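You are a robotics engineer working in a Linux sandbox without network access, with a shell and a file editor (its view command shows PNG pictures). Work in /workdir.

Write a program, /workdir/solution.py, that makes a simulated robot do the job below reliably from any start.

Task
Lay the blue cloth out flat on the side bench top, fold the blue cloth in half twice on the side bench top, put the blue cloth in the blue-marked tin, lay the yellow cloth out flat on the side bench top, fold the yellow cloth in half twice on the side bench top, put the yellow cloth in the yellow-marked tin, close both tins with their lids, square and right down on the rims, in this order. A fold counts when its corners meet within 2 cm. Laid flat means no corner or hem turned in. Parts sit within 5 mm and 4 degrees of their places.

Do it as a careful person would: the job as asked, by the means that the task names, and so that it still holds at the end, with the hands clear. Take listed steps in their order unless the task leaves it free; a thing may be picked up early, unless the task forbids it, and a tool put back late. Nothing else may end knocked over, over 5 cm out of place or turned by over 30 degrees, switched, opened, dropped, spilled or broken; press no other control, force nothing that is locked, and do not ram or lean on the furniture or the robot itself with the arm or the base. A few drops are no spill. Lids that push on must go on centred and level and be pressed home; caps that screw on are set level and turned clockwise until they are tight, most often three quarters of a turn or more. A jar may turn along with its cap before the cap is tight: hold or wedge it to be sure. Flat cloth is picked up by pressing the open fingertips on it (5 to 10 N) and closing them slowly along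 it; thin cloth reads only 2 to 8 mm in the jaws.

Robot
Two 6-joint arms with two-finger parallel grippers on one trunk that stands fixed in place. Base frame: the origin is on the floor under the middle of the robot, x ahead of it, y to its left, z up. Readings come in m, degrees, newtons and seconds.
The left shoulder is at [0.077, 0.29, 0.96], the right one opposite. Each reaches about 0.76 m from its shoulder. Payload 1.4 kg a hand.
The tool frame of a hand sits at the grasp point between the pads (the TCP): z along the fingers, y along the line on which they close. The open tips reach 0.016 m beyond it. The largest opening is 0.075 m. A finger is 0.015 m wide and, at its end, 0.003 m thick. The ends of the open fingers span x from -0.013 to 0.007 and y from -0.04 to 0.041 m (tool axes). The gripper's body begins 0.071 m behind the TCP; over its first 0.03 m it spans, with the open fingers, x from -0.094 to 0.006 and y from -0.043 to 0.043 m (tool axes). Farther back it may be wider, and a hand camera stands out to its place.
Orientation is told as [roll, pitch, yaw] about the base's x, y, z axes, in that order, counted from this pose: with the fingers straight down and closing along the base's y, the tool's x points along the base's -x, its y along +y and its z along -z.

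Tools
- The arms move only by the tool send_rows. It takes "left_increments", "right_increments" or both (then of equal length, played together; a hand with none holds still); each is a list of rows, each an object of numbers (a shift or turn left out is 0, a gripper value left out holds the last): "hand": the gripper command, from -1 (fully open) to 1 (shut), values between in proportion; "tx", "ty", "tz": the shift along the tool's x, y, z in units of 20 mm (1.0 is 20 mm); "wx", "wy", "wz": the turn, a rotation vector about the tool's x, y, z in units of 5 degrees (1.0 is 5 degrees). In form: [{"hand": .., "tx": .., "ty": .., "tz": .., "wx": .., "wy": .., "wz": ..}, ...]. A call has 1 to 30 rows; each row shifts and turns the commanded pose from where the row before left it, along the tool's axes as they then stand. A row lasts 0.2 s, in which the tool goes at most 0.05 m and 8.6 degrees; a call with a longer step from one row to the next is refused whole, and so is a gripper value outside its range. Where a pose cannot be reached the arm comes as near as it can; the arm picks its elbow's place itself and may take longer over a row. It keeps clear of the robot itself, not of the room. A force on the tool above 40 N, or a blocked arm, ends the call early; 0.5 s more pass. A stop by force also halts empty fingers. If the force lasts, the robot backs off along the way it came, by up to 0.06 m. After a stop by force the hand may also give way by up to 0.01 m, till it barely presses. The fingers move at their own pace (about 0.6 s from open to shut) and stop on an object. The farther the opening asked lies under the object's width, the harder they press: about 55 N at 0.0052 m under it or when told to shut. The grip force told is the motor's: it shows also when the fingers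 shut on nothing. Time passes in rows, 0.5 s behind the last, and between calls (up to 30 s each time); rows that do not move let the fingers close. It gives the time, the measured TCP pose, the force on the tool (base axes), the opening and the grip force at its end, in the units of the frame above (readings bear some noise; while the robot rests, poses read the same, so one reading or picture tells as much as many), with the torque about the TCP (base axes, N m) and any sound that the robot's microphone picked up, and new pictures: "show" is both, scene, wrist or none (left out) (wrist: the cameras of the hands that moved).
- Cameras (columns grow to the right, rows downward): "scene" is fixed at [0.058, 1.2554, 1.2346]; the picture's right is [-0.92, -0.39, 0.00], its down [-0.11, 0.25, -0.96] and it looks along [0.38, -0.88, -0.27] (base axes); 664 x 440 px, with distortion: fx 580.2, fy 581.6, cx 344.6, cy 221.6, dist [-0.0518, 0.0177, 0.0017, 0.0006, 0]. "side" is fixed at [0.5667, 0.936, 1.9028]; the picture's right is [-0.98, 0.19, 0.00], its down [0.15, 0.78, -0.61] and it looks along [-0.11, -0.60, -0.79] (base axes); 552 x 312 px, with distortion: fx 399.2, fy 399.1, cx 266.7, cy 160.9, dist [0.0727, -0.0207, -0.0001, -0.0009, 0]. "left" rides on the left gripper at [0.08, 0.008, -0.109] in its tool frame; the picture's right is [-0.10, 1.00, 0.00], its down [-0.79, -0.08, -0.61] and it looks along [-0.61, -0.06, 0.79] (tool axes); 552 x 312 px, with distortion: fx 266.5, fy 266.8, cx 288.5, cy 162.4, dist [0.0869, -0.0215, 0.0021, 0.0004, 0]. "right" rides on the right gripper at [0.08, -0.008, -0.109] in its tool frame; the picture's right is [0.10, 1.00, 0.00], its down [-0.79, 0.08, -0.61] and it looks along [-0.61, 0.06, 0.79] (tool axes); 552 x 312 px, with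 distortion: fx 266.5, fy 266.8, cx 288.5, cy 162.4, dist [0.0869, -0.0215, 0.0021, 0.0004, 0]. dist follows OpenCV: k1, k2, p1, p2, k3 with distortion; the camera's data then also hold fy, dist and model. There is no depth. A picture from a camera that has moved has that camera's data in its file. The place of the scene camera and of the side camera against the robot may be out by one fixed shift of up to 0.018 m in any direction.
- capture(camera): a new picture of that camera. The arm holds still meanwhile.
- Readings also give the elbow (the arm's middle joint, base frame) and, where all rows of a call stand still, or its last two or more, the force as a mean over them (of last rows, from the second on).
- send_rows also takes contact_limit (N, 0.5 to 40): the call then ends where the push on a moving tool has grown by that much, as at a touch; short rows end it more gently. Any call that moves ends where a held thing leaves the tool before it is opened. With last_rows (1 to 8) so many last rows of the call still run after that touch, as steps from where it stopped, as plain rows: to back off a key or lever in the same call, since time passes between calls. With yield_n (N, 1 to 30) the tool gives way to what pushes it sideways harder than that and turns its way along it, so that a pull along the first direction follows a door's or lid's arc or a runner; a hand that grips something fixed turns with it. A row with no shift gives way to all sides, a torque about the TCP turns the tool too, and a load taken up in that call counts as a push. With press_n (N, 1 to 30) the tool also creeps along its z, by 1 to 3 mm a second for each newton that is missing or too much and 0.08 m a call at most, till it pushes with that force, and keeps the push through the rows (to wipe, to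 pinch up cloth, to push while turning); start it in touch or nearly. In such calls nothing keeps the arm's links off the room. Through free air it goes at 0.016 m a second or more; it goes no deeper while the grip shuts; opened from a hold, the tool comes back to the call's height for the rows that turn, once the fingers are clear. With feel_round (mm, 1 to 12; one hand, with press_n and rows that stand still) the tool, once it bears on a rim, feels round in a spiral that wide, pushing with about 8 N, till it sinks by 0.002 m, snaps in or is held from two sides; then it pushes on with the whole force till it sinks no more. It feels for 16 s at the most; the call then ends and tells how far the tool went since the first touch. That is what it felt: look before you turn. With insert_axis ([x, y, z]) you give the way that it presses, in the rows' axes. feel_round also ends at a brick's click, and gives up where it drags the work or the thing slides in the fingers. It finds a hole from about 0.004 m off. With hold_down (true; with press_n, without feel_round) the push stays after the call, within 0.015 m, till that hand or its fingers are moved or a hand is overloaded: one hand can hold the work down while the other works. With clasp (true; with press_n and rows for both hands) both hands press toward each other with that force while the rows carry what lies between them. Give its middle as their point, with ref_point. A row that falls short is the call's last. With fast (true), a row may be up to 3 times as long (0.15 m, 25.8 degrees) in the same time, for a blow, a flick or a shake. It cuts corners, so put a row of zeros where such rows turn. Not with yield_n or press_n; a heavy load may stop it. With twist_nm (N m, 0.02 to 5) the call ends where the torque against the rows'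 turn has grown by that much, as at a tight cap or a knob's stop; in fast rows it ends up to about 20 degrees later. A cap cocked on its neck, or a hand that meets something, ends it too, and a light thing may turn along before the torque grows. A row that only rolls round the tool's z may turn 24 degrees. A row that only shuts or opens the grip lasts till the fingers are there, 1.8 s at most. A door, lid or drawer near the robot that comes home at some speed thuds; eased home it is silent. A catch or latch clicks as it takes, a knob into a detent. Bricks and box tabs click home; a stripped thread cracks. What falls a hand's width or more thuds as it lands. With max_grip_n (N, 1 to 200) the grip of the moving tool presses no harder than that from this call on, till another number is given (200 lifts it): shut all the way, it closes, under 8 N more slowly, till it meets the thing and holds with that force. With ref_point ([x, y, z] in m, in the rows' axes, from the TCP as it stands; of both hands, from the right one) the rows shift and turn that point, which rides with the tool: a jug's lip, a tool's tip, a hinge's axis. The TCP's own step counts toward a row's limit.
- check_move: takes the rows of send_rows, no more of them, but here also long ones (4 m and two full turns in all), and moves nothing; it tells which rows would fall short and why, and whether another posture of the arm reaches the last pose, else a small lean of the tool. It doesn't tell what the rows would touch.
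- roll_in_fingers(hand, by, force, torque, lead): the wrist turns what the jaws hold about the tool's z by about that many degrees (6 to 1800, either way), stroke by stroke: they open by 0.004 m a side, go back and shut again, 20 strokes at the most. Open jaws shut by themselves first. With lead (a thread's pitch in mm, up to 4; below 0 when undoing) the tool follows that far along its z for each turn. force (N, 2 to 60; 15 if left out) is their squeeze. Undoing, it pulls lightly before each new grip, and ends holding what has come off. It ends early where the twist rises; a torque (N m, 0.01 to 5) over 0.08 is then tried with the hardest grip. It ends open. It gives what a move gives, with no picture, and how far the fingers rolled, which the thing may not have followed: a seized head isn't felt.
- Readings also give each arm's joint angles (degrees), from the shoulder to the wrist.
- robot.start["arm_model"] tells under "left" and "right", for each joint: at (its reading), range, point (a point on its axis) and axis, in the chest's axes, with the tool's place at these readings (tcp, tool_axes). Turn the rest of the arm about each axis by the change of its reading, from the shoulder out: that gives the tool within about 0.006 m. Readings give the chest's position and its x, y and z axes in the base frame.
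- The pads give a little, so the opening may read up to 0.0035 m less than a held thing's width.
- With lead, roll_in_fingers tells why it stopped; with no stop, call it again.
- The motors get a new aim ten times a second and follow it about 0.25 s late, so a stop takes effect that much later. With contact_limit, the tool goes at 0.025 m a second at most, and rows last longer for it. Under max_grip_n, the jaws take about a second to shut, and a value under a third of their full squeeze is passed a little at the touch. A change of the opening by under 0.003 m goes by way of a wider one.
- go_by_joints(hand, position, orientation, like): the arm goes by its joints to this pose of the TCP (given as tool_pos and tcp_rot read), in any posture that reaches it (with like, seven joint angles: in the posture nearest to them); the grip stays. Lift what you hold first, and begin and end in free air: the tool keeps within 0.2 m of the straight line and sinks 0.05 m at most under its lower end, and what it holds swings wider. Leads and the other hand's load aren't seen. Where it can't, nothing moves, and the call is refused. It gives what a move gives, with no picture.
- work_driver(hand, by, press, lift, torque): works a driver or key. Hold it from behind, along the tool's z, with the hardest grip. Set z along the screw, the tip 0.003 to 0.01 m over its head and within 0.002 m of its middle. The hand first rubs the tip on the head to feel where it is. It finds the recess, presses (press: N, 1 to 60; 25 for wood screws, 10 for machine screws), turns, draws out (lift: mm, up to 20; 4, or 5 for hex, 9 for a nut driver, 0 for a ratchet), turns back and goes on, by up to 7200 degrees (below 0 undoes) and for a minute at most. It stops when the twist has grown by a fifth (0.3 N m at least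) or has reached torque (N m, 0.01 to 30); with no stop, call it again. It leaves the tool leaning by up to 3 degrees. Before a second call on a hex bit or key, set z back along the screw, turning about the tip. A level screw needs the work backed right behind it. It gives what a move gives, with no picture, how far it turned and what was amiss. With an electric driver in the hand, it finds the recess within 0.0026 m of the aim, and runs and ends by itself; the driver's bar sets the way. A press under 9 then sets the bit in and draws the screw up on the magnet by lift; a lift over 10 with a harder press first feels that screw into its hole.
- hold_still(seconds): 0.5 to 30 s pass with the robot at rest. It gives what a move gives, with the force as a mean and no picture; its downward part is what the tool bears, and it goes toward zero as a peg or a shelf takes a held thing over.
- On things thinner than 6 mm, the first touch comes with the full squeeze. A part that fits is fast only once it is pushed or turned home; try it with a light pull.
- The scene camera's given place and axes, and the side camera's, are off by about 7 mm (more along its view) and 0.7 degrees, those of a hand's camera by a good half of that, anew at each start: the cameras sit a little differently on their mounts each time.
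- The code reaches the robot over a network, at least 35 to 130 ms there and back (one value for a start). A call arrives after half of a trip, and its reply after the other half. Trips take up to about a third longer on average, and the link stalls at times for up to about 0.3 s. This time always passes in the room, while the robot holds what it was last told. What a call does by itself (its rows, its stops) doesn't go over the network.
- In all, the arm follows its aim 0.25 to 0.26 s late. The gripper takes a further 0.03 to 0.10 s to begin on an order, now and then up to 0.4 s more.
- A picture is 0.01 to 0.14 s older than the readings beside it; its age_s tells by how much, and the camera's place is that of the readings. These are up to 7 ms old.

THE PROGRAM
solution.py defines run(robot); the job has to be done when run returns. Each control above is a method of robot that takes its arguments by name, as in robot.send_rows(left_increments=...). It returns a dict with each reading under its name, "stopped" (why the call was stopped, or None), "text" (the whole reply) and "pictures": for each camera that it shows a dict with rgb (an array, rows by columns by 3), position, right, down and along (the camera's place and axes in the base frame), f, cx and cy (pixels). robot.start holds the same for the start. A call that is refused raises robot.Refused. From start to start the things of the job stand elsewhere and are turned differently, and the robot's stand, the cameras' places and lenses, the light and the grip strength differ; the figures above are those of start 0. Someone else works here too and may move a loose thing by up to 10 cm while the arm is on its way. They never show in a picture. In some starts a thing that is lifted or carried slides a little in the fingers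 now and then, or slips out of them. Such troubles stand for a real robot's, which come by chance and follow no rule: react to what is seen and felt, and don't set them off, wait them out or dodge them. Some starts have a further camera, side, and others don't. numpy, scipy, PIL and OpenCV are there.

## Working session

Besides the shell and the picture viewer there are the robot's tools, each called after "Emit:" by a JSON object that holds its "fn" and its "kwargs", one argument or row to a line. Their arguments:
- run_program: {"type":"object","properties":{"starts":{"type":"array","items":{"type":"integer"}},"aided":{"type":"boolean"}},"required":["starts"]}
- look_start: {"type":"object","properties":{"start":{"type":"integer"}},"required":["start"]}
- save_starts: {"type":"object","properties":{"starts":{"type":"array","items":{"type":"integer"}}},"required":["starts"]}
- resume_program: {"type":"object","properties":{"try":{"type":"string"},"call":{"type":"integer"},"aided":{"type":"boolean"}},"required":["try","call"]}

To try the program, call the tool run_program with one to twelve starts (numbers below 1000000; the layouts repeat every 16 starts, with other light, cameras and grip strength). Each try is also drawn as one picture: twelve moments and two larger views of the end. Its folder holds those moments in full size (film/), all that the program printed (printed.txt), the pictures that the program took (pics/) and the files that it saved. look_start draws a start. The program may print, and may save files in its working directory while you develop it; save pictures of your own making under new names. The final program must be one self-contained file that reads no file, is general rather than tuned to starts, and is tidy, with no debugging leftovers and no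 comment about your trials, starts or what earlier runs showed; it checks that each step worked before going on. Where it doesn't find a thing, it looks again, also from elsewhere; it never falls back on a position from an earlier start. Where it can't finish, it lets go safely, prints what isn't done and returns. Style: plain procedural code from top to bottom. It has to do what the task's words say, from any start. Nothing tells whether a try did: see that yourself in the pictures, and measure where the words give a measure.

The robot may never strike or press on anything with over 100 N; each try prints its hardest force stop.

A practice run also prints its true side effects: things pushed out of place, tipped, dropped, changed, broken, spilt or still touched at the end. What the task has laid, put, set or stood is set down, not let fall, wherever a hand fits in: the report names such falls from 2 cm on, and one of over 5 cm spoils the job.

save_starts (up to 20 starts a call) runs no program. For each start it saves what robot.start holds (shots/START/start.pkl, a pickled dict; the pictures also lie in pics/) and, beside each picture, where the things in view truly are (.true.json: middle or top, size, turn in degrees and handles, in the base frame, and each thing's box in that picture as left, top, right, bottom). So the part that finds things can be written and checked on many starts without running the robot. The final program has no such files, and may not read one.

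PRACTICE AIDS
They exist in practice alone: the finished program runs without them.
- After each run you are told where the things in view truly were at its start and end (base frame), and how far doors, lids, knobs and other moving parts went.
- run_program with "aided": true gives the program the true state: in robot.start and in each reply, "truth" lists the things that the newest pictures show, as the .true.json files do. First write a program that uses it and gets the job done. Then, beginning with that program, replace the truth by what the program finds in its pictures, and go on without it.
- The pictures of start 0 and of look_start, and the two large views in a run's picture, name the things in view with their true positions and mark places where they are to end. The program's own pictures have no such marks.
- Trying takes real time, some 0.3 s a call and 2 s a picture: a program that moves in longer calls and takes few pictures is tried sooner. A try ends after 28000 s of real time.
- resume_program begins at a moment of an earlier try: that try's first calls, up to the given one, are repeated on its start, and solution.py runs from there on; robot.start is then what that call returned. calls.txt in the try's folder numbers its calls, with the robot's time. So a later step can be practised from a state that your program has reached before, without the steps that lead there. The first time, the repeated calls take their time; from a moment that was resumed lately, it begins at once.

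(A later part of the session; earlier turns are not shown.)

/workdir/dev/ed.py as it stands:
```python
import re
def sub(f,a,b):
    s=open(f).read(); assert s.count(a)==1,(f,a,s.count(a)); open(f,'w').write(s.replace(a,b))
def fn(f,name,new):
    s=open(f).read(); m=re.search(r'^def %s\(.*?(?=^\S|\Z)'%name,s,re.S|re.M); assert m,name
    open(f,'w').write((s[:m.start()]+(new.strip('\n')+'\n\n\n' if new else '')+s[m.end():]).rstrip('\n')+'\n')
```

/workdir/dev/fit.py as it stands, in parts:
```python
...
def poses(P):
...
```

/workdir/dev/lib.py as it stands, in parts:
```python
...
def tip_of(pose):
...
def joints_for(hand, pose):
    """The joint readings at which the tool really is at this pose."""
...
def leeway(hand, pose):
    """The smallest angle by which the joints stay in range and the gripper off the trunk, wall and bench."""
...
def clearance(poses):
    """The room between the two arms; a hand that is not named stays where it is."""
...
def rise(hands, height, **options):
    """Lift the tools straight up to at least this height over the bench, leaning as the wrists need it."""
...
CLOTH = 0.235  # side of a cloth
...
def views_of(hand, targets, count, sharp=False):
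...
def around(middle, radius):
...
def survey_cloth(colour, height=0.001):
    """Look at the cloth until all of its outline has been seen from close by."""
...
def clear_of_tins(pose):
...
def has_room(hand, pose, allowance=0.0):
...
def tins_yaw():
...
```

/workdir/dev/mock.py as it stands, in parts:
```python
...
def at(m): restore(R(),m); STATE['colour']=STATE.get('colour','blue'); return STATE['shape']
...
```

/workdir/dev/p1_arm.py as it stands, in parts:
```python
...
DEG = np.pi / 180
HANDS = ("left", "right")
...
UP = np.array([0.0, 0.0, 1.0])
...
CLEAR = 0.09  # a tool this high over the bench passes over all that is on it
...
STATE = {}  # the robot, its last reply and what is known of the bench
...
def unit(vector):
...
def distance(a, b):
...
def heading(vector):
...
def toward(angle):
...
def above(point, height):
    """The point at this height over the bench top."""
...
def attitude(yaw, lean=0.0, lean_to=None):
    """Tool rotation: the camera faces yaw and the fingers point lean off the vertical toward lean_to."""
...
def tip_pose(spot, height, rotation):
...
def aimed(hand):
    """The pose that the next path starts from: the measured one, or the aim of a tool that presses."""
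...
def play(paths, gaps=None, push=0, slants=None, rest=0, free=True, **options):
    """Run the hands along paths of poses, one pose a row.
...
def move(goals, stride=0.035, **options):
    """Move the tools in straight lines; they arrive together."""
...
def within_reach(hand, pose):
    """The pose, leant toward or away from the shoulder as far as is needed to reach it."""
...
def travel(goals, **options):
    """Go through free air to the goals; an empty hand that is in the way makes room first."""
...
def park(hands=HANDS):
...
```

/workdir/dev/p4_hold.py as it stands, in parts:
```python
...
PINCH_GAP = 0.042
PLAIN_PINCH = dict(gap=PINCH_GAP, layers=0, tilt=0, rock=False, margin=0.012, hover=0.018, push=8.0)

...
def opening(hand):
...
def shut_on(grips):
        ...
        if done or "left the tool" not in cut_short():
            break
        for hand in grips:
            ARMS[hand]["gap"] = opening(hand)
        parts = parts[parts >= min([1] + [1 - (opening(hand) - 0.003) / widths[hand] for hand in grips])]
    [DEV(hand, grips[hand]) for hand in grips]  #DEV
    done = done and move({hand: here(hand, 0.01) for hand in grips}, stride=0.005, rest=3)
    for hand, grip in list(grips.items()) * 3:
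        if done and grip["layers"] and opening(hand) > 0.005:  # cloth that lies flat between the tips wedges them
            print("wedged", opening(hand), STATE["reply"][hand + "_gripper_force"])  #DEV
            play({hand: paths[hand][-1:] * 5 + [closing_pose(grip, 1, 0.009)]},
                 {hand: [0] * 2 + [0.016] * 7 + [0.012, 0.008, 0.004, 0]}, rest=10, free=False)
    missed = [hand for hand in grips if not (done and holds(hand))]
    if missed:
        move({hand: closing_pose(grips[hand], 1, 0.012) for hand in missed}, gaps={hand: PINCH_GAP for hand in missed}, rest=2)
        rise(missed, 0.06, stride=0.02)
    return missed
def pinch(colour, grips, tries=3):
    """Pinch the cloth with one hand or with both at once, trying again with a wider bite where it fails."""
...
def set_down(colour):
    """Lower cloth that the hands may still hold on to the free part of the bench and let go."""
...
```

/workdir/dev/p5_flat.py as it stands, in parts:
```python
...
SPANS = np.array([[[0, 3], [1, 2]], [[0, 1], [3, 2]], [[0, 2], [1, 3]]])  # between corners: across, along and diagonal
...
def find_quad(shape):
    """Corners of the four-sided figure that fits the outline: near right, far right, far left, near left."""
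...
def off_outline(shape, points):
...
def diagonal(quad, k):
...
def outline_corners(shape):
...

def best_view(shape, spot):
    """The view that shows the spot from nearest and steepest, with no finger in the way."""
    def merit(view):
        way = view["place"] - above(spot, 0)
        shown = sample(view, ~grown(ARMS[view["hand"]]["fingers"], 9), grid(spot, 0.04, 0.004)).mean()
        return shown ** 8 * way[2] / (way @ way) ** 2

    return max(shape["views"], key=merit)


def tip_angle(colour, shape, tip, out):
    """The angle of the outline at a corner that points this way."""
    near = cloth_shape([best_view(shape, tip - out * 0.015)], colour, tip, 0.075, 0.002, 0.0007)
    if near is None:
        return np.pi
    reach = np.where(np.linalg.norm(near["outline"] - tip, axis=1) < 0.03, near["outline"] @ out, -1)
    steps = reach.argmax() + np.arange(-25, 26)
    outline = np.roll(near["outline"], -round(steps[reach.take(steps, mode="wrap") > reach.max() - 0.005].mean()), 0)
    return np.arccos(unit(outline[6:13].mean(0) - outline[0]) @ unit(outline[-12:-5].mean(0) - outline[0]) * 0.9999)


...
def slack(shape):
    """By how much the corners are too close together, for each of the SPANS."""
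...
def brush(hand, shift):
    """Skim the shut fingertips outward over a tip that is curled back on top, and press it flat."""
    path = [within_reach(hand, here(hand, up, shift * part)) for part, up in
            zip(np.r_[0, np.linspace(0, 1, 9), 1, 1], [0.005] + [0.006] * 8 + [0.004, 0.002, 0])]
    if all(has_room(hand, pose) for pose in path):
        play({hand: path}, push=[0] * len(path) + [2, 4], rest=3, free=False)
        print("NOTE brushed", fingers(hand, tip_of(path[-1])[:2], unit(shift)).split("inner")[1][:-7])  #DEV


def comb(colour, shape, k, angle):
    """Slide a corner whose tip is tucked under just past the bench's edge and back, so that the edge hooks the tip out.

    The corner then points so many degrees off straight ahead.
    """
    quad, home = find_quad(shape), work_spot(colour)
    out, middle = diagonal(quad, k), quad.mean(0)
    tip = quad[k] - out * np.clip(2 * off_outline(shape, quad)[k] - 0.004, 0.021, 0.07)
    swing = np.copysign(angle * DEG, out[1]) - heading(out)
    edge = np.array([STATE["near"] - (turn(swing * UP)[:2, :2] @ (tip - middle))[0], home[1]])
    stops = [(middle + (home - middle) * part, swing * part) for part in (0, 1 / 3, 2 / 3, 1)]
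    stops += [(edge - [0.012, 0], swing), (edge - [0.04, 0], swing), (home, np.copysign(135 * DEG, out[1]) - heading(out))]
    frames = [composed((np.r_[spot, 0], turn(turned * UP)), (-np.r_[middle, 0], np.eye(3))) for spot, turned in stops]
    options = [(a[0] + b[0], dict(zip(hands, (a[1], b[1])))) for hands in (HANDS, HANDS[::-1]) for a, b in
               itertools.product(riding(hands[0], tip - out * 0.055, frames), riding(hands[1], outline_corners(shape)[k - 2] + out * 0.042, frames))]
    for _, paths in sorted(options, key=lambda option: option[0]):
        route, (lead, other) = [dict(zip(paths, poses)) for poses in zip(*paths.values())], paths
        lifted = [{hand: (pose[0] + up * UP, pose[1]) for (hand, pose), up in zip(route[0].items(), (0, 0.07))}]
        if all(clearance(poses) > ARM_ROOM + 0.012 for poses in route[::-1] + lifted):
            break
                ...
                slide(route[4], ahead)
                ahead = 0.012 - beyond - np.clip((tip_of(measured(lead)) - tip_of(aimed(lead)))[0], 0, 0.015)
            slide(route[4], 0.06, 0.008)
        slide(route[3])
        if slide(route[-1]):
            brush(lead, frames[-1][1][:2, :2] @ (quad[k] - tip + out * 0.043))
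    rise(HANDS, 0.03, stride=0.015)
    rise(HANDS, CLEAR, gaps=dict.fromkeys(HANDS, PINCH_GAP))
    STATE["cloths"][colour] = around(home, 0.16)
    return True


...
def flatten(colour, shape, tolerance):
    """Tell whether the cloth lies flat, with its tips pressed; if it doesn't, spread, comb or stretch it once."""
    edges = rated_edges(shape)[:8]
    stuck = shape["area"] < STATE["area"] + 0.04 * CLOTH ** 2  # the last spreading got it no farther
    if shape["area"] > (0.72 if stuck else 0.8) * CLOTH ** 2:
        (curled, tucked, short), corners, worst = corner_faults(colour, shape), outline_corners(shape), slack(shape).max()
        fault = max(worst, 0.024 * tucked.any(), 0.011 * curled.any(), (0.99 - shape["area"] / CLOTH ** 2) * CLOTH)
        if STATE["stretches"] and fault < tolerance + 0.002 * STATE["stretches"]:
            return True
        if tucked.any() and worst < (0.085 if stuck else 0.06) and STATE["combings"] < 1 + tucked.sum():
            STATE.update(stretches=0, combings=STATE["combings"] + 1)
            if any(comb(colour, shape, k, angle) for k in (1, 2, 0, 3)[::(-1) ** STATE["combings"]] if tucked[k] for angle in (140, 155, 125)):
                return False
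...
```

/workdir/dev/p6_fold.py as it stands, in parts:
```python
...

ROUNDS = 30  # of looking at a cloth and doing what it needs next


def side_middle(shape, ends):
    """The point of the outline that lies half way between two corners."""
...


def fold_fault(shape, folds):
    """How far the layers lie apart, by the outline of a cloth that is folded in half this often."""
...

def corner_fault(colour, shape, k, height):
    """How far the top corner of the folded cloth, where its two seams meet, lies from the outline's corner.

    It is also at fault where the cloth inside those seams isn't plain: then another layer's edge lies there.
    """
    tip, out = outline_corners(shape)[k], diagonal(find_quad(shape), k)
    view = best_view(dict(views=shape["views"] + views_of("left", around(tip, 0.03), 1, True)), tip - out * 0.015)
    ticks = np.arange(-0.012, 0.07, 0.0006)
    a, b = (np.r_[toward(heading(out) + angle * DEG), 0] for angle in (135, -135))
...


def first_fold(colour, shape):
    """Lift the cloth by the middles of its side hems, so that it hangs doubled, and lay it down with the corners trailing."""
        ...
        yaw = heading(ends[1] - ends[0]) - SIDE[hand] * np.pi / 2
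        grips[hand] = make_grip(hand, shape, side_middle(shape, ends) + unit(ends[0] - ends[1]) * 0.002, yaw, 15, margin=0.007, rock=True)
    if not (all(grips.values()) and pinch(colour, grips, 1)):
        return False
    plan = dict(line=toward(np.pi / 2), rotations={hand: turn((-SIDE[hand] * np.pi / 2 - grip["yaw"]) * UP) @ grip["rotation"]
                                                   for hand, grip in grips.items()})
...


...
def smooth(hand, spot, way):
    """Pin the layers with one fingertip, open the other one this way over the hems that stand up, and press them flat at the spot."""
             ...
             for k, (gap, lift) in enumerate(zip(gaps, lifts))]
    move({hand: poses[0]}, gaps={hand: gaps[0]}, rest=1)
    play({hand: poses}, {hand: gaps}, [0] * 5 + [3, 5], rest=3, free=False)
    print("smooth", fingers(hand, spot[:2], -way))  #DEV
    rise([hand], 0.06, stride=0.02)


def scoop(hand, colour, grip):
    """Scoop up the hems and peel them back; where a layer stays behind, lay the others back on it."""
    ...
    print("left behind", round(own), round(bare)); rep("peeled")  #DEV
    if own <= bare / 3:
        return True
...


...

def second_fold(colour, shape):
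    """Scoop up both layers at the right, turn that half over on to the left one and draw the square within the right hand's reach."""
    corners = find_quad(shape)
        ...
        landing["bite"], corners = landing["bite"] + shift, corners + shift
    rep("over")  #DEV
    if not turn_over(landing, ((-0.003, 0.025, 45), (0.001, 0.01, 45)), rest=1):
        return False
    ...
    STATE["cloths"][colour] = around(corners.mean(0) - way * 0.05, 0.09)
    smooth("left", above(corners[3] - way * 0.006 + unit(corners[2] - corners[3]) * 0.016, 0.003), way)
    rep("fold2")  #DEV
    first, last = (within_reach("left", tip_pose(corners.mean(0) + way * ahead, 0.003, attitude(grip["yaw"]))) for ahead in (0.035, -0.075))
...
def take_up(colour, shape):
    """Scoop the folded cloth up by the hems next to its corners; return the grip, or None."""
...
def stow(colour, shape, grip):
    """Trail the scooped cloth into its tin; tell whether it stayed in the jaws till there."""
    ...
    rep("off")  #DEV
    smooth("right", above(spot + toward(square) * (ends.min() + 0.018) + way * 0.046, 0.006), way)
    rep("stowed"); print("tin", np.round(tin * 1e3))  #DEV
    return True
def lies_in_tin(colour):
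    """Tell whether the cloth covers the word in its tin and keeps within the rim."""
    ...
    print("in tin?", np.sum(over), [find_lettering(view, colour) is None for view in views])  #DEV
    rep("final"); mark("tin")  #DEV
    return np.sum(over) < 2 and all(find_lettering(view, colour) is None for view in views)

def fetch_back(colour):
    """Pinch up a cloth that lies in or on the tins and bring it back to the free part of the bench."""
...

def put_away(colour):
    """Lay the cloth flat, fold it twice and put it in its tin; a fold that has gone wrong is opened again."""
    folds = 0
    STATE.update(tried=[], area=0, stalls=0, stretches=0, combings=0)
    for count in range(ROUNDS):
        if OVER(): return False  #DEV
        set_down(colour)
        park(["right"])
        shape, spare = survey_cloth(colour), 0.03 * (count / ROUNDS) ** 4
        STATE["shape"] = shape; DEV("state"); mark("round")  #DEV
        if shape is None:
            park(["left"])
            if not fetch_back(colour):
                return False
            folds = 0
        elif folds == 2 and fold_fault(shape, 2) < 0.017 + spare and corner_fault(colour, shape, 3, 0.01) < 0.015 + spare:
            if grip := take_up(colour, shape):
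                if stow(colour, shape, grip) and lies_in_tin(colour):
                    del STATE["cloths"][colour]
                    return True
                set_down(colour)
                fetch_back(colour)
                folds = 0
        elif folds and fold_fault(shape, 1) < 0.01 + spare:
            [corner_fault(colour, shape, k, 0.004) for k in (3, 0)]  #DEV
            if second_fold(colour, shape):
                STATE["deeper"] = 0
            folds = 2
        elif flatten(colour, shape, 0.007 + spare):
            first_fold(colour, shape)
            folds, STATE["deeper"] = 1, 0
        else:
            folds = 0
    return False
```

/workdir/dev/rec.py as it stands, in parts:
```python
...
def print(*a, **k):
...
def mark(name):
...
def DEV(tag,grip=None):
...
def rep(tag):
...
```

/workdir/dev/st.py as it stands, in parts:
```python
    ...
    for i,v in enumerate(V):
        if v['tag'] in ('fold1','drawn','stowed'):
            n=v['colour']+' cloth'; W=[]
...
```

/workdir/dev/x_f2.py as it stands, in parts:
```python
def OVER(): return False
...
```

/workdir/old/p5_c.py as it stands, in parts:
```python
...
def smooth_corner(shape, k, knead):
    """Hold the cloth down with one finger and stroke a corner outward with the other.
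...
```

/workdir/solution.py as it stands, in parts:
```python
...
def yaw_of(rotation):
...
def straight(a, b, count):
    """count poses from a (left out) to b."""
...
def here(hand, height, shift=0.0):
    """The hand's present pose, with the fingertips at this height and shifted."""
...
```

```bash
cd /workdir/dev; python3 - <<'E'
from ed import *
f='p5_flat.py'
sub(f,"""        fault = max(worst, 0.024 * tucked.any(), 0.011 * curled.any(), (0.99 - shape["area"] / CLOTH ** 2) * CLOTH)
""","""        fault = max(worst, 0.024 * tucked.any(), 0.011 * curled.any(), (0.99 - shape["area"] / CLOTH ** 2) * CLOTH,
                    2 * off_outline(shape, find_quad(shape)).max() - 0.008)
""")
f='p6_fold.py'
sub(f,'ROUNDS = 30  # of looking at a cloth and doing what it needs next','PATIENCE = {"blue": 3000, "yellow": 5000}  # the robot\'s time in seconds at which it gives up a cloth')
sub(f,'''def corner_fault(colour, shape, k, height):
    """How far the top corner of the folded cloth, where its two seams meet, lies from the outline's corner.
''','''def seam_fault(colour, views, tip, out, height):
    """How far the top corner of the folded cloth, where its two seams meet, lies from a tip that points this way.
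''')
sub(f,'''    tip, out = outline_corners(shape)[k], diagonal(find_quad(shape), k)
    view = best_view(dict(views=shape["views"] + views_of("left", around(tip, 0.03), 1, True)), tip - out * 0.015)
''','''    view = best_view(views, tip - out * 0.015)
''')
sub(f,'''def first_fold(''','''def corner_fault(colour, shape, k, height):
    """Look from close by how far the top layer lies off this corner of the outline."""
    tip = outline_corners(shape)[k]
    return seam_fault(colour, shape["views"] + views_of("left", around(tip, 0.03), 1, True), tip, diagonal(find_quad(shape), k), height)


def first_fold(''')
sub('p5_flat.py','def best_view(shape, spot):','def best_view(views, spot):')
sub('p5_flat.py','return max(shape["views"], key=merit)','return max(views, key=merit)')
sub('p5_flat.py','best_view(shape, tip','best_view(shape["views"], tip')
sub(f,'''* 0.002, yaw, 15, margin=0.007, rock=True)
    if not (all(grips.values()) and pinch(colour, grips, 1)):
        return False
''','''* 0.0015, yaw, 15,
                                gap=PINCH_GAP + STATE["deeper"], margin=0.007, rock=True)
    if not (all(grips.values()) and pinch(colour, grips, 1) and max(map(opening, HANDS)) < WEDGED):
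        STATE["deeper"] = (STATE["deeper"] + 0.006) % 0.015
        return False
    STATE["deeper"] = 0
''')
sub('p4_hold.py','opening(hand) > 0.005:  # cloth that lies flat between the tips wedges them','opening(hand) > WEDGED:')
sub('p4_hold.py','PLAIN_PINCH =','WEDGED = 0.005  # cloth that lies flat between the fingertips keeps them this far apart\nPLAIN_PINCH =')
sub(f,'''    rep("over")  #DEV
''','''    STATE.update(deeper=0, stalls=1)
    rep("over")  #DEV
''')
sub(f,'''    smooth("left", above(corners[3] - way * 0.006 + unit(corners[2] - corners[3]) * 0.016, 0.003), way)
''','''    smooth_corner(corners, 0.016)
''')
sub(f,'''def scoop(''','''def smooth_corner(corners, aside):
    """Smooth the left hems of the folded cloth this far from their near corner."""
    way = unit(corners[3] - corners[0])
    smooth("left", above(corners[3] - way * 0.006 + unit(corners[2] - corners[3]) * aside, 0.003), way)


def scoop(''')
sub(f,'''    move({hand: poses[0]}, gaps={hand: gaps[0]}, rest=1)
    play(''','''    if distance(aimed(hand)[0], poses[0][0]) > 0.1 or aimed(hand)[0][2] > poses[0][0][2] + 0.03:
        travel({hand: within_reach(hand, (poses[0][0] + 0.03 * UP, rotation))})
    move({hand: poses[0]}, gaps={hand: gaps[0]}, rest=1)
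    play(''') if 0 else None
sub(f,'''    smooth("right", above(spot + toward(square) * (ends.min() + 0.018) + way * 0.046, 0.006), way)
    rep("stowed")''','''    STATE["corner"] = spot + toward(square) * ends.min() + way * 0.05
    for aside in (0.032, 0.016):
        smooth("right", above(STATE["corner"] + toward(square) * aside - way * 0.004, 0.006), way)
        rep("smoothed")  #DEV
    rep("stowed")''')
sub(f,'''    rep("final"); mark("tin")  #DEV
''','''    seam_fault(colour, views + views_of("right", around(STATE["corner"], 0.03), 1, True), STATE["corner"], toward(tins_yaw() + 135 * DEG), 0.012)  #DEV
    rep("final"); mark("tin")  #DEV
''')
sub(f,'if own <= bare / 3:','if own <= bare / 3 and opening(hand) > 0.0006 * grip["layers"]:')
fn(f,'put_away','''def put_away(colour):
    """Lay the cloth flat, fold it twice and put it in its tin; a fold that has gone wrong is opened again.

    Each round looks at the cloth and does what it needs next. The checks grow milder as the time runs out.
    """
    folds, smoothed = 0, False
    STATE.update(tried=[], area=0, stalls=0, stretches=0, combings=0, deeper=0)
    while (time_left := PATIENCE[colour] - STATE["reply"]["time"]) > 0:
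        if OVER(): return False  #DEV
        set_down(colour)
        park(["right"])
        shape, spare = survey_cloth(colour), np.interp(time_left, (0, 400, 900), (0.06, 0.012, 0))
        STATE["shape"] = shape; DEV("state"); mark("round")  #DEV
        if shape is None:
            park(["left"])
            if not fetch_back(colour):
                return False
            folds = 0
            continue
        square = folds == 2 and fold_fault(shape, 2) < 0.017 + spare
        if square and (fault := corner_fault(colour, shape, 3, 0.008)) < 0.015 + spare:
            note(f"the {colour} cloth is folded twice, with its top corner about {fault * 1000:.0f} mm off")
            if grip := take_up(colour, shape):
                if stow(colour, shape, grip) and lies_in_tin(colour):
                    note(f"the {colour} cloth lies in its tin")
                    del STATE["cloths"][colour]
                    return True
                set_down(colour)
                fetch_back(colour)
                folds = 0
            smoothed = False
        elif square and not smoothed:
            smoothed, corners = True, find_quad(shape)
            if travel({"left": within_reach("left", tip_pose(corners[3], CLEAR, attitude(heading(corners[2] - corners[3]))))}):
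                for aside in (0.034, 0.016):
                    smooth_corner(corners, aside)
                    rep("drawn again")  #DEV
        elif folds and fold_fault(shape, 1) < 0.01 + spare and all(corner_fault(colour, shape, k, 0.004) < 0.014 + spare for k in (3, 0)):
            note(f"the {colour} cloth is folded once")
            folds, smoothed = 2 * second_fold(colour, shape), False
        elif flatten(colour, shape, 0.007 + spare):
            note(f"the {colour} cloth lies flat")
            first_fold(colour, shape)
            folds = 1
        else:
            folds = 0
    return False
''')
sub(f,'folds, smoothed = 2 * second_fold(colour, shape), False','second_fold(colour, shape)\n            folds, smoothed = 2, False')
sub(f,'def side_middle(','''def note(text):
    print(f"{STATE['reply']['time']:.0f} s: {text}")


def side_middle(''')
E
sed -n '/^def second_fold/,/^def take_up/p' p6_fold.py | head -14; sed -n '/^def travel/,$p' p1_arm.py
```

```text
def second_fold(colour, shape):
    """Scoop up both layers at the right, turn that half over on to the left one and draw the square within the right hand's reach."""
    corners = find_quad(shape)
    way = unit(corners[3] - corners[0])
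    grip, landing = (make_grip("left", shape, corners[near] + 0.25 * (corners[far] - corners[near]), heading(way) - np.pi / 2,
                               gap=0.038 + STATE["deeper"], layers=2, push=9, hover=0.025, rock=True)
                     for near, far in ((0, 1), (3, 2)))
    if not (landing and scoop("left", colour, grip)
            and turn_over(landing, ((-0.088, 0.088, 20), (-0.053, 0.078, 35), (-0.022, 0.052, 45)), rest=2, free=True)):
        return False
    landing["target"] = corners[3]
    if follow_edge("left", colour, landing):  # the lower half may have been drawn along
        shift = landing["target"] - corners[3]
        landing["bite"], corners = landing["bite"] + shift, corners + shift
def travel(goals, **options):
    """Go through free air to the goals; an empty hand that is in the way makes room first."""
    rise(goals, CLEAR)
    for hand in goals:
        if ARMS[hand]["adrift"]:
            regain(hand)
    paths = {hand: joint_path(hand, goal) for hand, goal in goals.items()}
    count = max(len(path) for path in paths.values())
    room = min(clearance({hand: path[min(k, len(path) - 1)] for hand, path in paths.items()}) for k in range(count))
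    if room < min(ARM_ROOM, clearance({}) - 0.002):
        idle = [hand for hand in HANDS if hand not in goals and ARMS[hand]["gap"] > 0]
        rise(idle, CLEAR)
        move({hand: aside(hand, aimed(hand)) for hand in idle or goals})
        play({hand: joint_path(hand, rest_pose(hand) if idle else aside(hand, goals[hand])) for hand in idle or goals})
        paths = {hand: joint_path(hand, goal) for hand, goal in goals.items()}
    return play(paths, **options)


def aside(hand, pose):
    return within_reach(hand, (pose[0] + [0, SIDE[hand] * 0.09, 0.01], pose[1]))


def park(hands=HANDS):
    travel({hand: rest_pose(hand) for hand in hands}, gaps={hand: OPEN for hand in hands})
```

```bash
cd /workdir/dev; python3 - <<'E'
from ed import *
f='p6_fold.py'
sub(f,'PATIENCE = {"blue": 3000, "yellow": 5000}  # the robot\'s time in seconds at which it gives up a cloth','PATIENCE = 5000  # the robot\'s time in seconds at which it gives up on the cloths')
sub(f,'PATIENCE[colour] -','PATIENCE -')
sub(f,'np.interp(time_left, (0, 400, 900), (0.06, 0.012, 0))','np.interp(time_left - PATIENCE / 4 * (colour == "blue"), (0, 400, 900), (0.06, 0.012, 0))')
sub(f,'    folds, smoothed = 0, False\n','    folds, rounds, smoothed = 0, 0, False\n')
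sub(f,'''        square = folds == 2''','''        rounds += 1
        folds *= rounds < 10  # hems that can't be scooped up are laid out anew
        square = folds == 2''')
sub(f,'''            folds = 1
''','''            folds, rounds = 1, 0
''')
sub(f,'''        STATE["deeper"] = (STATE["deeper"] + 0.006) % 0.015
''','''        STATE.update(deeper=(STATE["deeper"] + 0.006) % 0.015, stretches=0)
''')
E
python3 build.py x_all; cat > /tmp/q.py <<'E'
for m in ('085_start39/mark_669.pkl','085_start45/mark_667.pkl','085_start47/mark_729.pkl','085_start34/mark_754.pkl','085_start39/mark_353.pkl','085_start34/mark_577.pkl','085_start38/mark_135.pkl'):
    sh=at(m); STATE['combings']=0; print(m); flatten('blue',sh,.007)
E
python3 mock.py < /tmp/q.py | cut -c1-170 | grep -v "pinch\|taut\|laid"
```

```text
[0 1293s 0r] 085_start39/mark_669.pkl
[0 1293s 0r] flat? area 1.01 [11.  2. 22.  3. 32. -3.] [161. 108. 124. 102.] [24.  3.  7.  3.]
[0 1293s 4r] comb 0 swing 1 lead right cost 30 -43.0 near 204
[0 1240s 5r] 085_start45/mark_667.pkl
[0 1240s 5r] flat? area 1.02 [12.  1. 30.  1. 26.  7.] [178. 106. 129. 122.] [28.  2.  5.  5.]
[0 1240s 8r] comb 0 swing -3 lead right cost 0 -52.0 near 260
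[0 1284s 8r] NOTE brushed  1,-0.0 F 0,1
[0 1389s 8r] 085_start47/mark_729.pkl
[0 1389s 8r] flat? area 0.83 [62. 34.  2.  9. 29. 44.] [180. 180. 180. 180.] [8. 8. 4. 0.]
[0 1389s 12r] comb 3 swing 0 lead left cost 30 -21.0 near 213
[0 1427s 12r] NOTE brushed  1,-0.0 F 1,0 
[0 1439s 12r] 085_start34/mark_754.pkl
[0 1439s 12r] flat? area 0.88 [21. 23.  8. 70. 48. 40.] [121. 104. 112. 129.] [15. 13.  7. 14.]
[0 1439s 14r] comb 2 swing 84 lead left cost 26 -21.0 near 213
[0 1479s 14r] NOTE brushed  1,0.2 F 5,-1 
[0 692s 14r] 085_start39/mark_353.pkl
[0 692s 14r] flat? area 0.90 [ 5.  1. 62. 20. 62.  3.] [154. 110. 179. 109.] [ 2.  9. 17. 14.]
[0 692s 18r] comb 0 swing -1 lead right cost 30 -21.0 near 204
[0 1086s 18r] 085_start34/mark_577.pkl
[0 1086s 18r] flat? area 0.73 [ 73. 102.  22.  -5.  54.  72.] [127. 175. 165. 101.] [16. 19. 17.  2.]
[0 1086s 19r] plan: way 1 cost 8.6
[0 259s 19r] 085_start38/mark_135.pkl
[0 259s 20r] flat? area 1.00 [ 5.  3. 14. 22.  4. 27.] [152. 118.  95. 127.] [16.  6.  5.  9.]
[0 259s 24r] comb 0 swing -11 lead right cost 8 -28.0 near 280
[0 297s 24r] NOTE brushed  1,-0.0 F -0,-1 
```

```bash
cd /workdir/dev; python3 - <<'E'
from ed import *
f='p5_flat.py'
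sub(f,"    tip = quad[k] - out * np.clip(2 * off_outline(shape, quad)[k] - 0.004, 0.021, 0.07)\n","    depth = max(2 * off_outline(shape, quad)[k] - 0.004, 0.7 * slack(shape)[(SPANS == k).any(2)].max())\n    tip = quad[k] - out * np.clip(depth, 0.021, 0.07)\n")
sub(f,"(home, np.copysign(135","(home + [0.025, 0], np.copysign(135")
sub(f,"if all(has_room(hand, pose) for pose in path):","if all(has_room(hand, pose, 0.004) for pose in path):")
sub(f,"around(home, 0.16)","around(stops[-1][0], 0.16)")
E
python3 build.py x_all; python3 mock.py < /tmp/q.py | cut -c1-170 | grep -v "pinch\|taut\|laid\|flat?"
cat > /tmp/q2.py <<'E'
sh=at('087_start3/mark_245.pkl'); corners=find_quad(sh)
print(travel({"left": within_reach("left", tip_pose(corners[3], CLEAR, attitude(heading(corners[2] - corners[3]))))}))
for a in (.034,.016): smooth_corner(corners,a); print(tip_of(aimed('left')),corners[3])
locate_tins=lambda:0; scoop=lambda h,c,g:pinch(c,{h:g},1)
g=take_up('blue',sh); print(stow('blue',sh,g),STATE['corner'])
views_of=lambda *a:[]
print(corner_fault('blue',sh,3,.008))
sh=at('085_start40/mark_731.pkl'); print(first_fold('yellow',sh))
E
python3 mock.py < /tmp/q2.py | cut -c1-170 | grep -v "rock\|no truth"
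```

```text
[0 1293s 0r] 085_start39/mark_669.pkl
[0 1293s 4r] comb 0 swing 1 lead right cost 30 -43.0 near 204
[0 1240s 4r] 085_start45/mark_667.pkl
[0 1240s 8r] comb 0 swing -3 lead right cost 2 -52.0 near 260
[0 1285s 8r] NOTE brushed  1,-0.0 F 0,1
[0 1389s 8r] 085_start47/mark_729.pkl
[0 1389s 12r] comb 3 swing 0 lead left cost 32 -44.0 near 213
[0 1428s 12r] NOTE brushed  1,-0.1 F 1,0 
[0 1439s 12r] 085_start34/mark_754.pkl
[0 1439s 14r] comb 2 swing 84 lead left cost 30 -49.0 near 213
[0 1480s 14r] NOTE brushed  1,-0.1 F 5,-1 
[0 692s 14r] 085_start39/mark_353.pkl
[0 692s 17r] comb 0 swing -1 lead right cost 30 -44.0 near 204
[0 1086s 18r] 085_start34/mark_577.pkl
[0 1086s 19r] plan: way 1 cost 8.6
[0 259s 19r] 085_start38/mark_135.pkl
[0 259s 23r] comb 0 swing -11 lead right cost 10 -28.0 near 280
[0 300s 23r] NOTE brushed  1,-0.0 F -0,-1 

[0 453s 0r] True
[0 460s 0r] smooth gap 70.0 tilt 0.8 outer 0,2.0 inner 70,3.0 F -0,-0 T 0.00
[0 461s 0r] [0.369 0.05  0.775] [0.335 0.096]
[0 468s 0r] smooth gap 70.0 tilt 1.6 outer 0,1.5 inner 69,3.5 F -0,-0 T 0.00
[0 469s 0r] [0.352 0.053 0.775] [0.335 0.096]
[0 482s 0r] NOTE tilt -0.3
[0 492s 0r]   pinch right [0.38 0.09] yaw -9 lean 15 corner 0 off nan gap 2.0 tilt 5.7 outer -1,-0.1 inner 1,0.1 F -0,0 T -0.01
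[0 516s 0r] smooth gap 70.0 tilt 0.8 outer 0,5.0 inner 70,6.0 F -0,0 T -0.01
[0 524s 0r] smooth gap 70.0 tilt 1.7 outer 0,4.5 inner 70,6.5 F -0,0 T -0.01
[0 525s 0r] tin [ 401. -211.]
[0 525s 0r] True [ 0.336 -0.162]
[0 525s 0r] extent corner s0.96 d18 r13
[0 525s 0r] 0.018313552106116012
[0 1397s 0r] NOTE tilt -0.0
[0 1397s 0r] NOTE tilt -0.0
[0 1405s 0r]   pinch left [0.38 0.23] yaw -83 lean 15 corner 0 off nan gap 2.0 tilt 0.0 outer -1,-0.0 inner 1,-0.0 F -2,-1 T 0.03
[0 1405s 0r]   pinch right [ 0.41 -0.01] yaw 98 lean 15 corner 0 off nan gap 2.0 tilt 0.0 outer -1,-0.0 inner 1,-0.0 F -1,0 T -0.03
[0 1421s 0r] taut at 0.308 of 0.308
[0 1430s 0r] True
```

```bash
cd /workdir/dev; python3 - <<'E'
from ed import *
f='p6_fold.py'
sub(f,"    rise([hand], 0.06, stride=0.02)\n","    move({hand: tip_pose(spot[:2] - way * 0.035, 0.05, rotation)}, stride=0.02)\n")
sub(f,"(0.032, 0.016)","(0.018, 0.03)")
E
python3 build.py x_all; cat > /tmp/q.py <<'E'
_h=has_room
def has_room(h,p,a=0): print(np.round(tip_of(p),3),leeway(h,p)/DEG,clearance({h:p}),clear_of_tins(p),np.round(joints_for(h,p)/DEG)); return _h(h,p,a)
sh=at('085_start39/mark_669.pkl'); STATE['combings']=0; flatten('blue',sh,.007); print(STATE['tins'])
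E
python3 mock.py < /tmp/q.py | cut -c1-170
```

```text
[0 1293s 0r] flat? area 1.01 [11.  2. 22.  3. 32. -3.] [161. 108. 124. 102.] [24.  3.  7.  3.]
[0 1293s 4r] comb 0 swing 1 lead right cost 30 -43.0 near 204
[0 1328s 4r] [0.385 0.021 0.736] 3.3352842741166597 0.059145132116785265 True [ 28.  63.  59.  58. -28.  65.]
[0 1328s 4r] [0.385 0.021 0.737] 3.498986501296895 0.05926414448779903 True [ 28.  63.  59.  58. -28.  65.]
[0 1328s 4r] [0.378 0.013 0.737] 3.498986501296895 0.06819824950016241 True [ 28.  61.  63.  56. -28.  65.]
[0 1328s 4r] [0.37  0.006 0.737] 3.498986501296895 0.0774848251440022 True [ 27.  59.  67.  54. -28.  64.]
[0 1328s 4r] [ 0.362 -0.002  0.737] 3.498986501296895 0.08703625784078667 True [ 27.  57.  71.  52. -28.  64.]
[0 1328s 4r] [ 0.355 -0.01   0.737] 3.498986501296895 0.09679024906948047 False [ 26.  55.  75.  50. -28.  63.]
[0 1330s 4r] {'blue': array([ 0.341, -0.215]), 'yellow': array([ 0.523, -0.213])}
```

```bash
cd /workdir/dev; python3 - <<'E'
from ed import *
f='p5_flat.py'
sub(f,'''    path = [within_reach(hand, here(hand, up, shift * part)) for part, up in
            zip(np.r_[0, np.linspace(0, 1, 9), 1, 1], [0.005] + [0.006] * 8 + [0.004, 0.002, 0])]
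''','''    first = here(hand, 0.006)
    ends = [tip_pose(tip_of(first)[:2] + shift, up, attitude(yaw_of(first[1]))) for up in (0.006, 0.004, 0.002, 0)]
    path = [within_reach(hand, pose) for pose in [first] * 2 + straight(first, ends[0], 10) + ends[1:]]
''')
E
python3 build.py x_all; cat > /tmp/q.py <<'E'
for m in ('085_start39/mark_669.pkl','085_start45/mark_667.pkl','085_start47/mark_729.pkl','085_start34/mark_754.pkl','085_start39/mark_353.pkl','085_start38/mark_135.pkl'):
    sh=at(m); STATE['combings']=0; flatten('blue',sh,.007)
E
python3 mock.py < /tmp/q.py | cut -c1-170 | grep -v "flat?"; python3 mock.py < /tmp/q2.py | grep -c smooth; python3 -m pyflakes ../solution.py 2>&1 | head; sed -i "s/('fold1','drawn','stowed')/('fold1','drawn','smoothed')/" O
```

```text
[0 1293s 4r] comb 0 swing 1 lead right cost 30 -43.0 near 204
[0 1332s 4r] NOTE brushed  1,-0.0 F -1,0 
[0 1240s 8r] comb 0 swing -3 lead right cost 2 -52.0 near 260
[0 1286s 8r] NOTE brushed  1,-0.0 F 0,1
[0 1389s 11r] comb 3 swing 0 lead left cost 32 -44.0 near 213
[0 1428s 11r] NOTE brushed  1,-0.0 F 1,0 
[0 1439s 13r] comb 2 swing 84 lead left cost 30 -49.0 near 213
[0 1481s 14r] NOTE brushed  1,-0.0 F 5,-1 
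[0 692s 17r] comb 0 swing -1 lead right cost 30 -44.0 near 204
[0 737s 17r] NOTE brushed  1,-0.0 F 0,-1 
[0 259s 21r] comb 0 swing -11 lead right cost 10 -28.0 near 280
[0 300s 22r] NOTE brushed  1,-0.0 F -0,-1 

6
python3.13: No module named pyflakes
```

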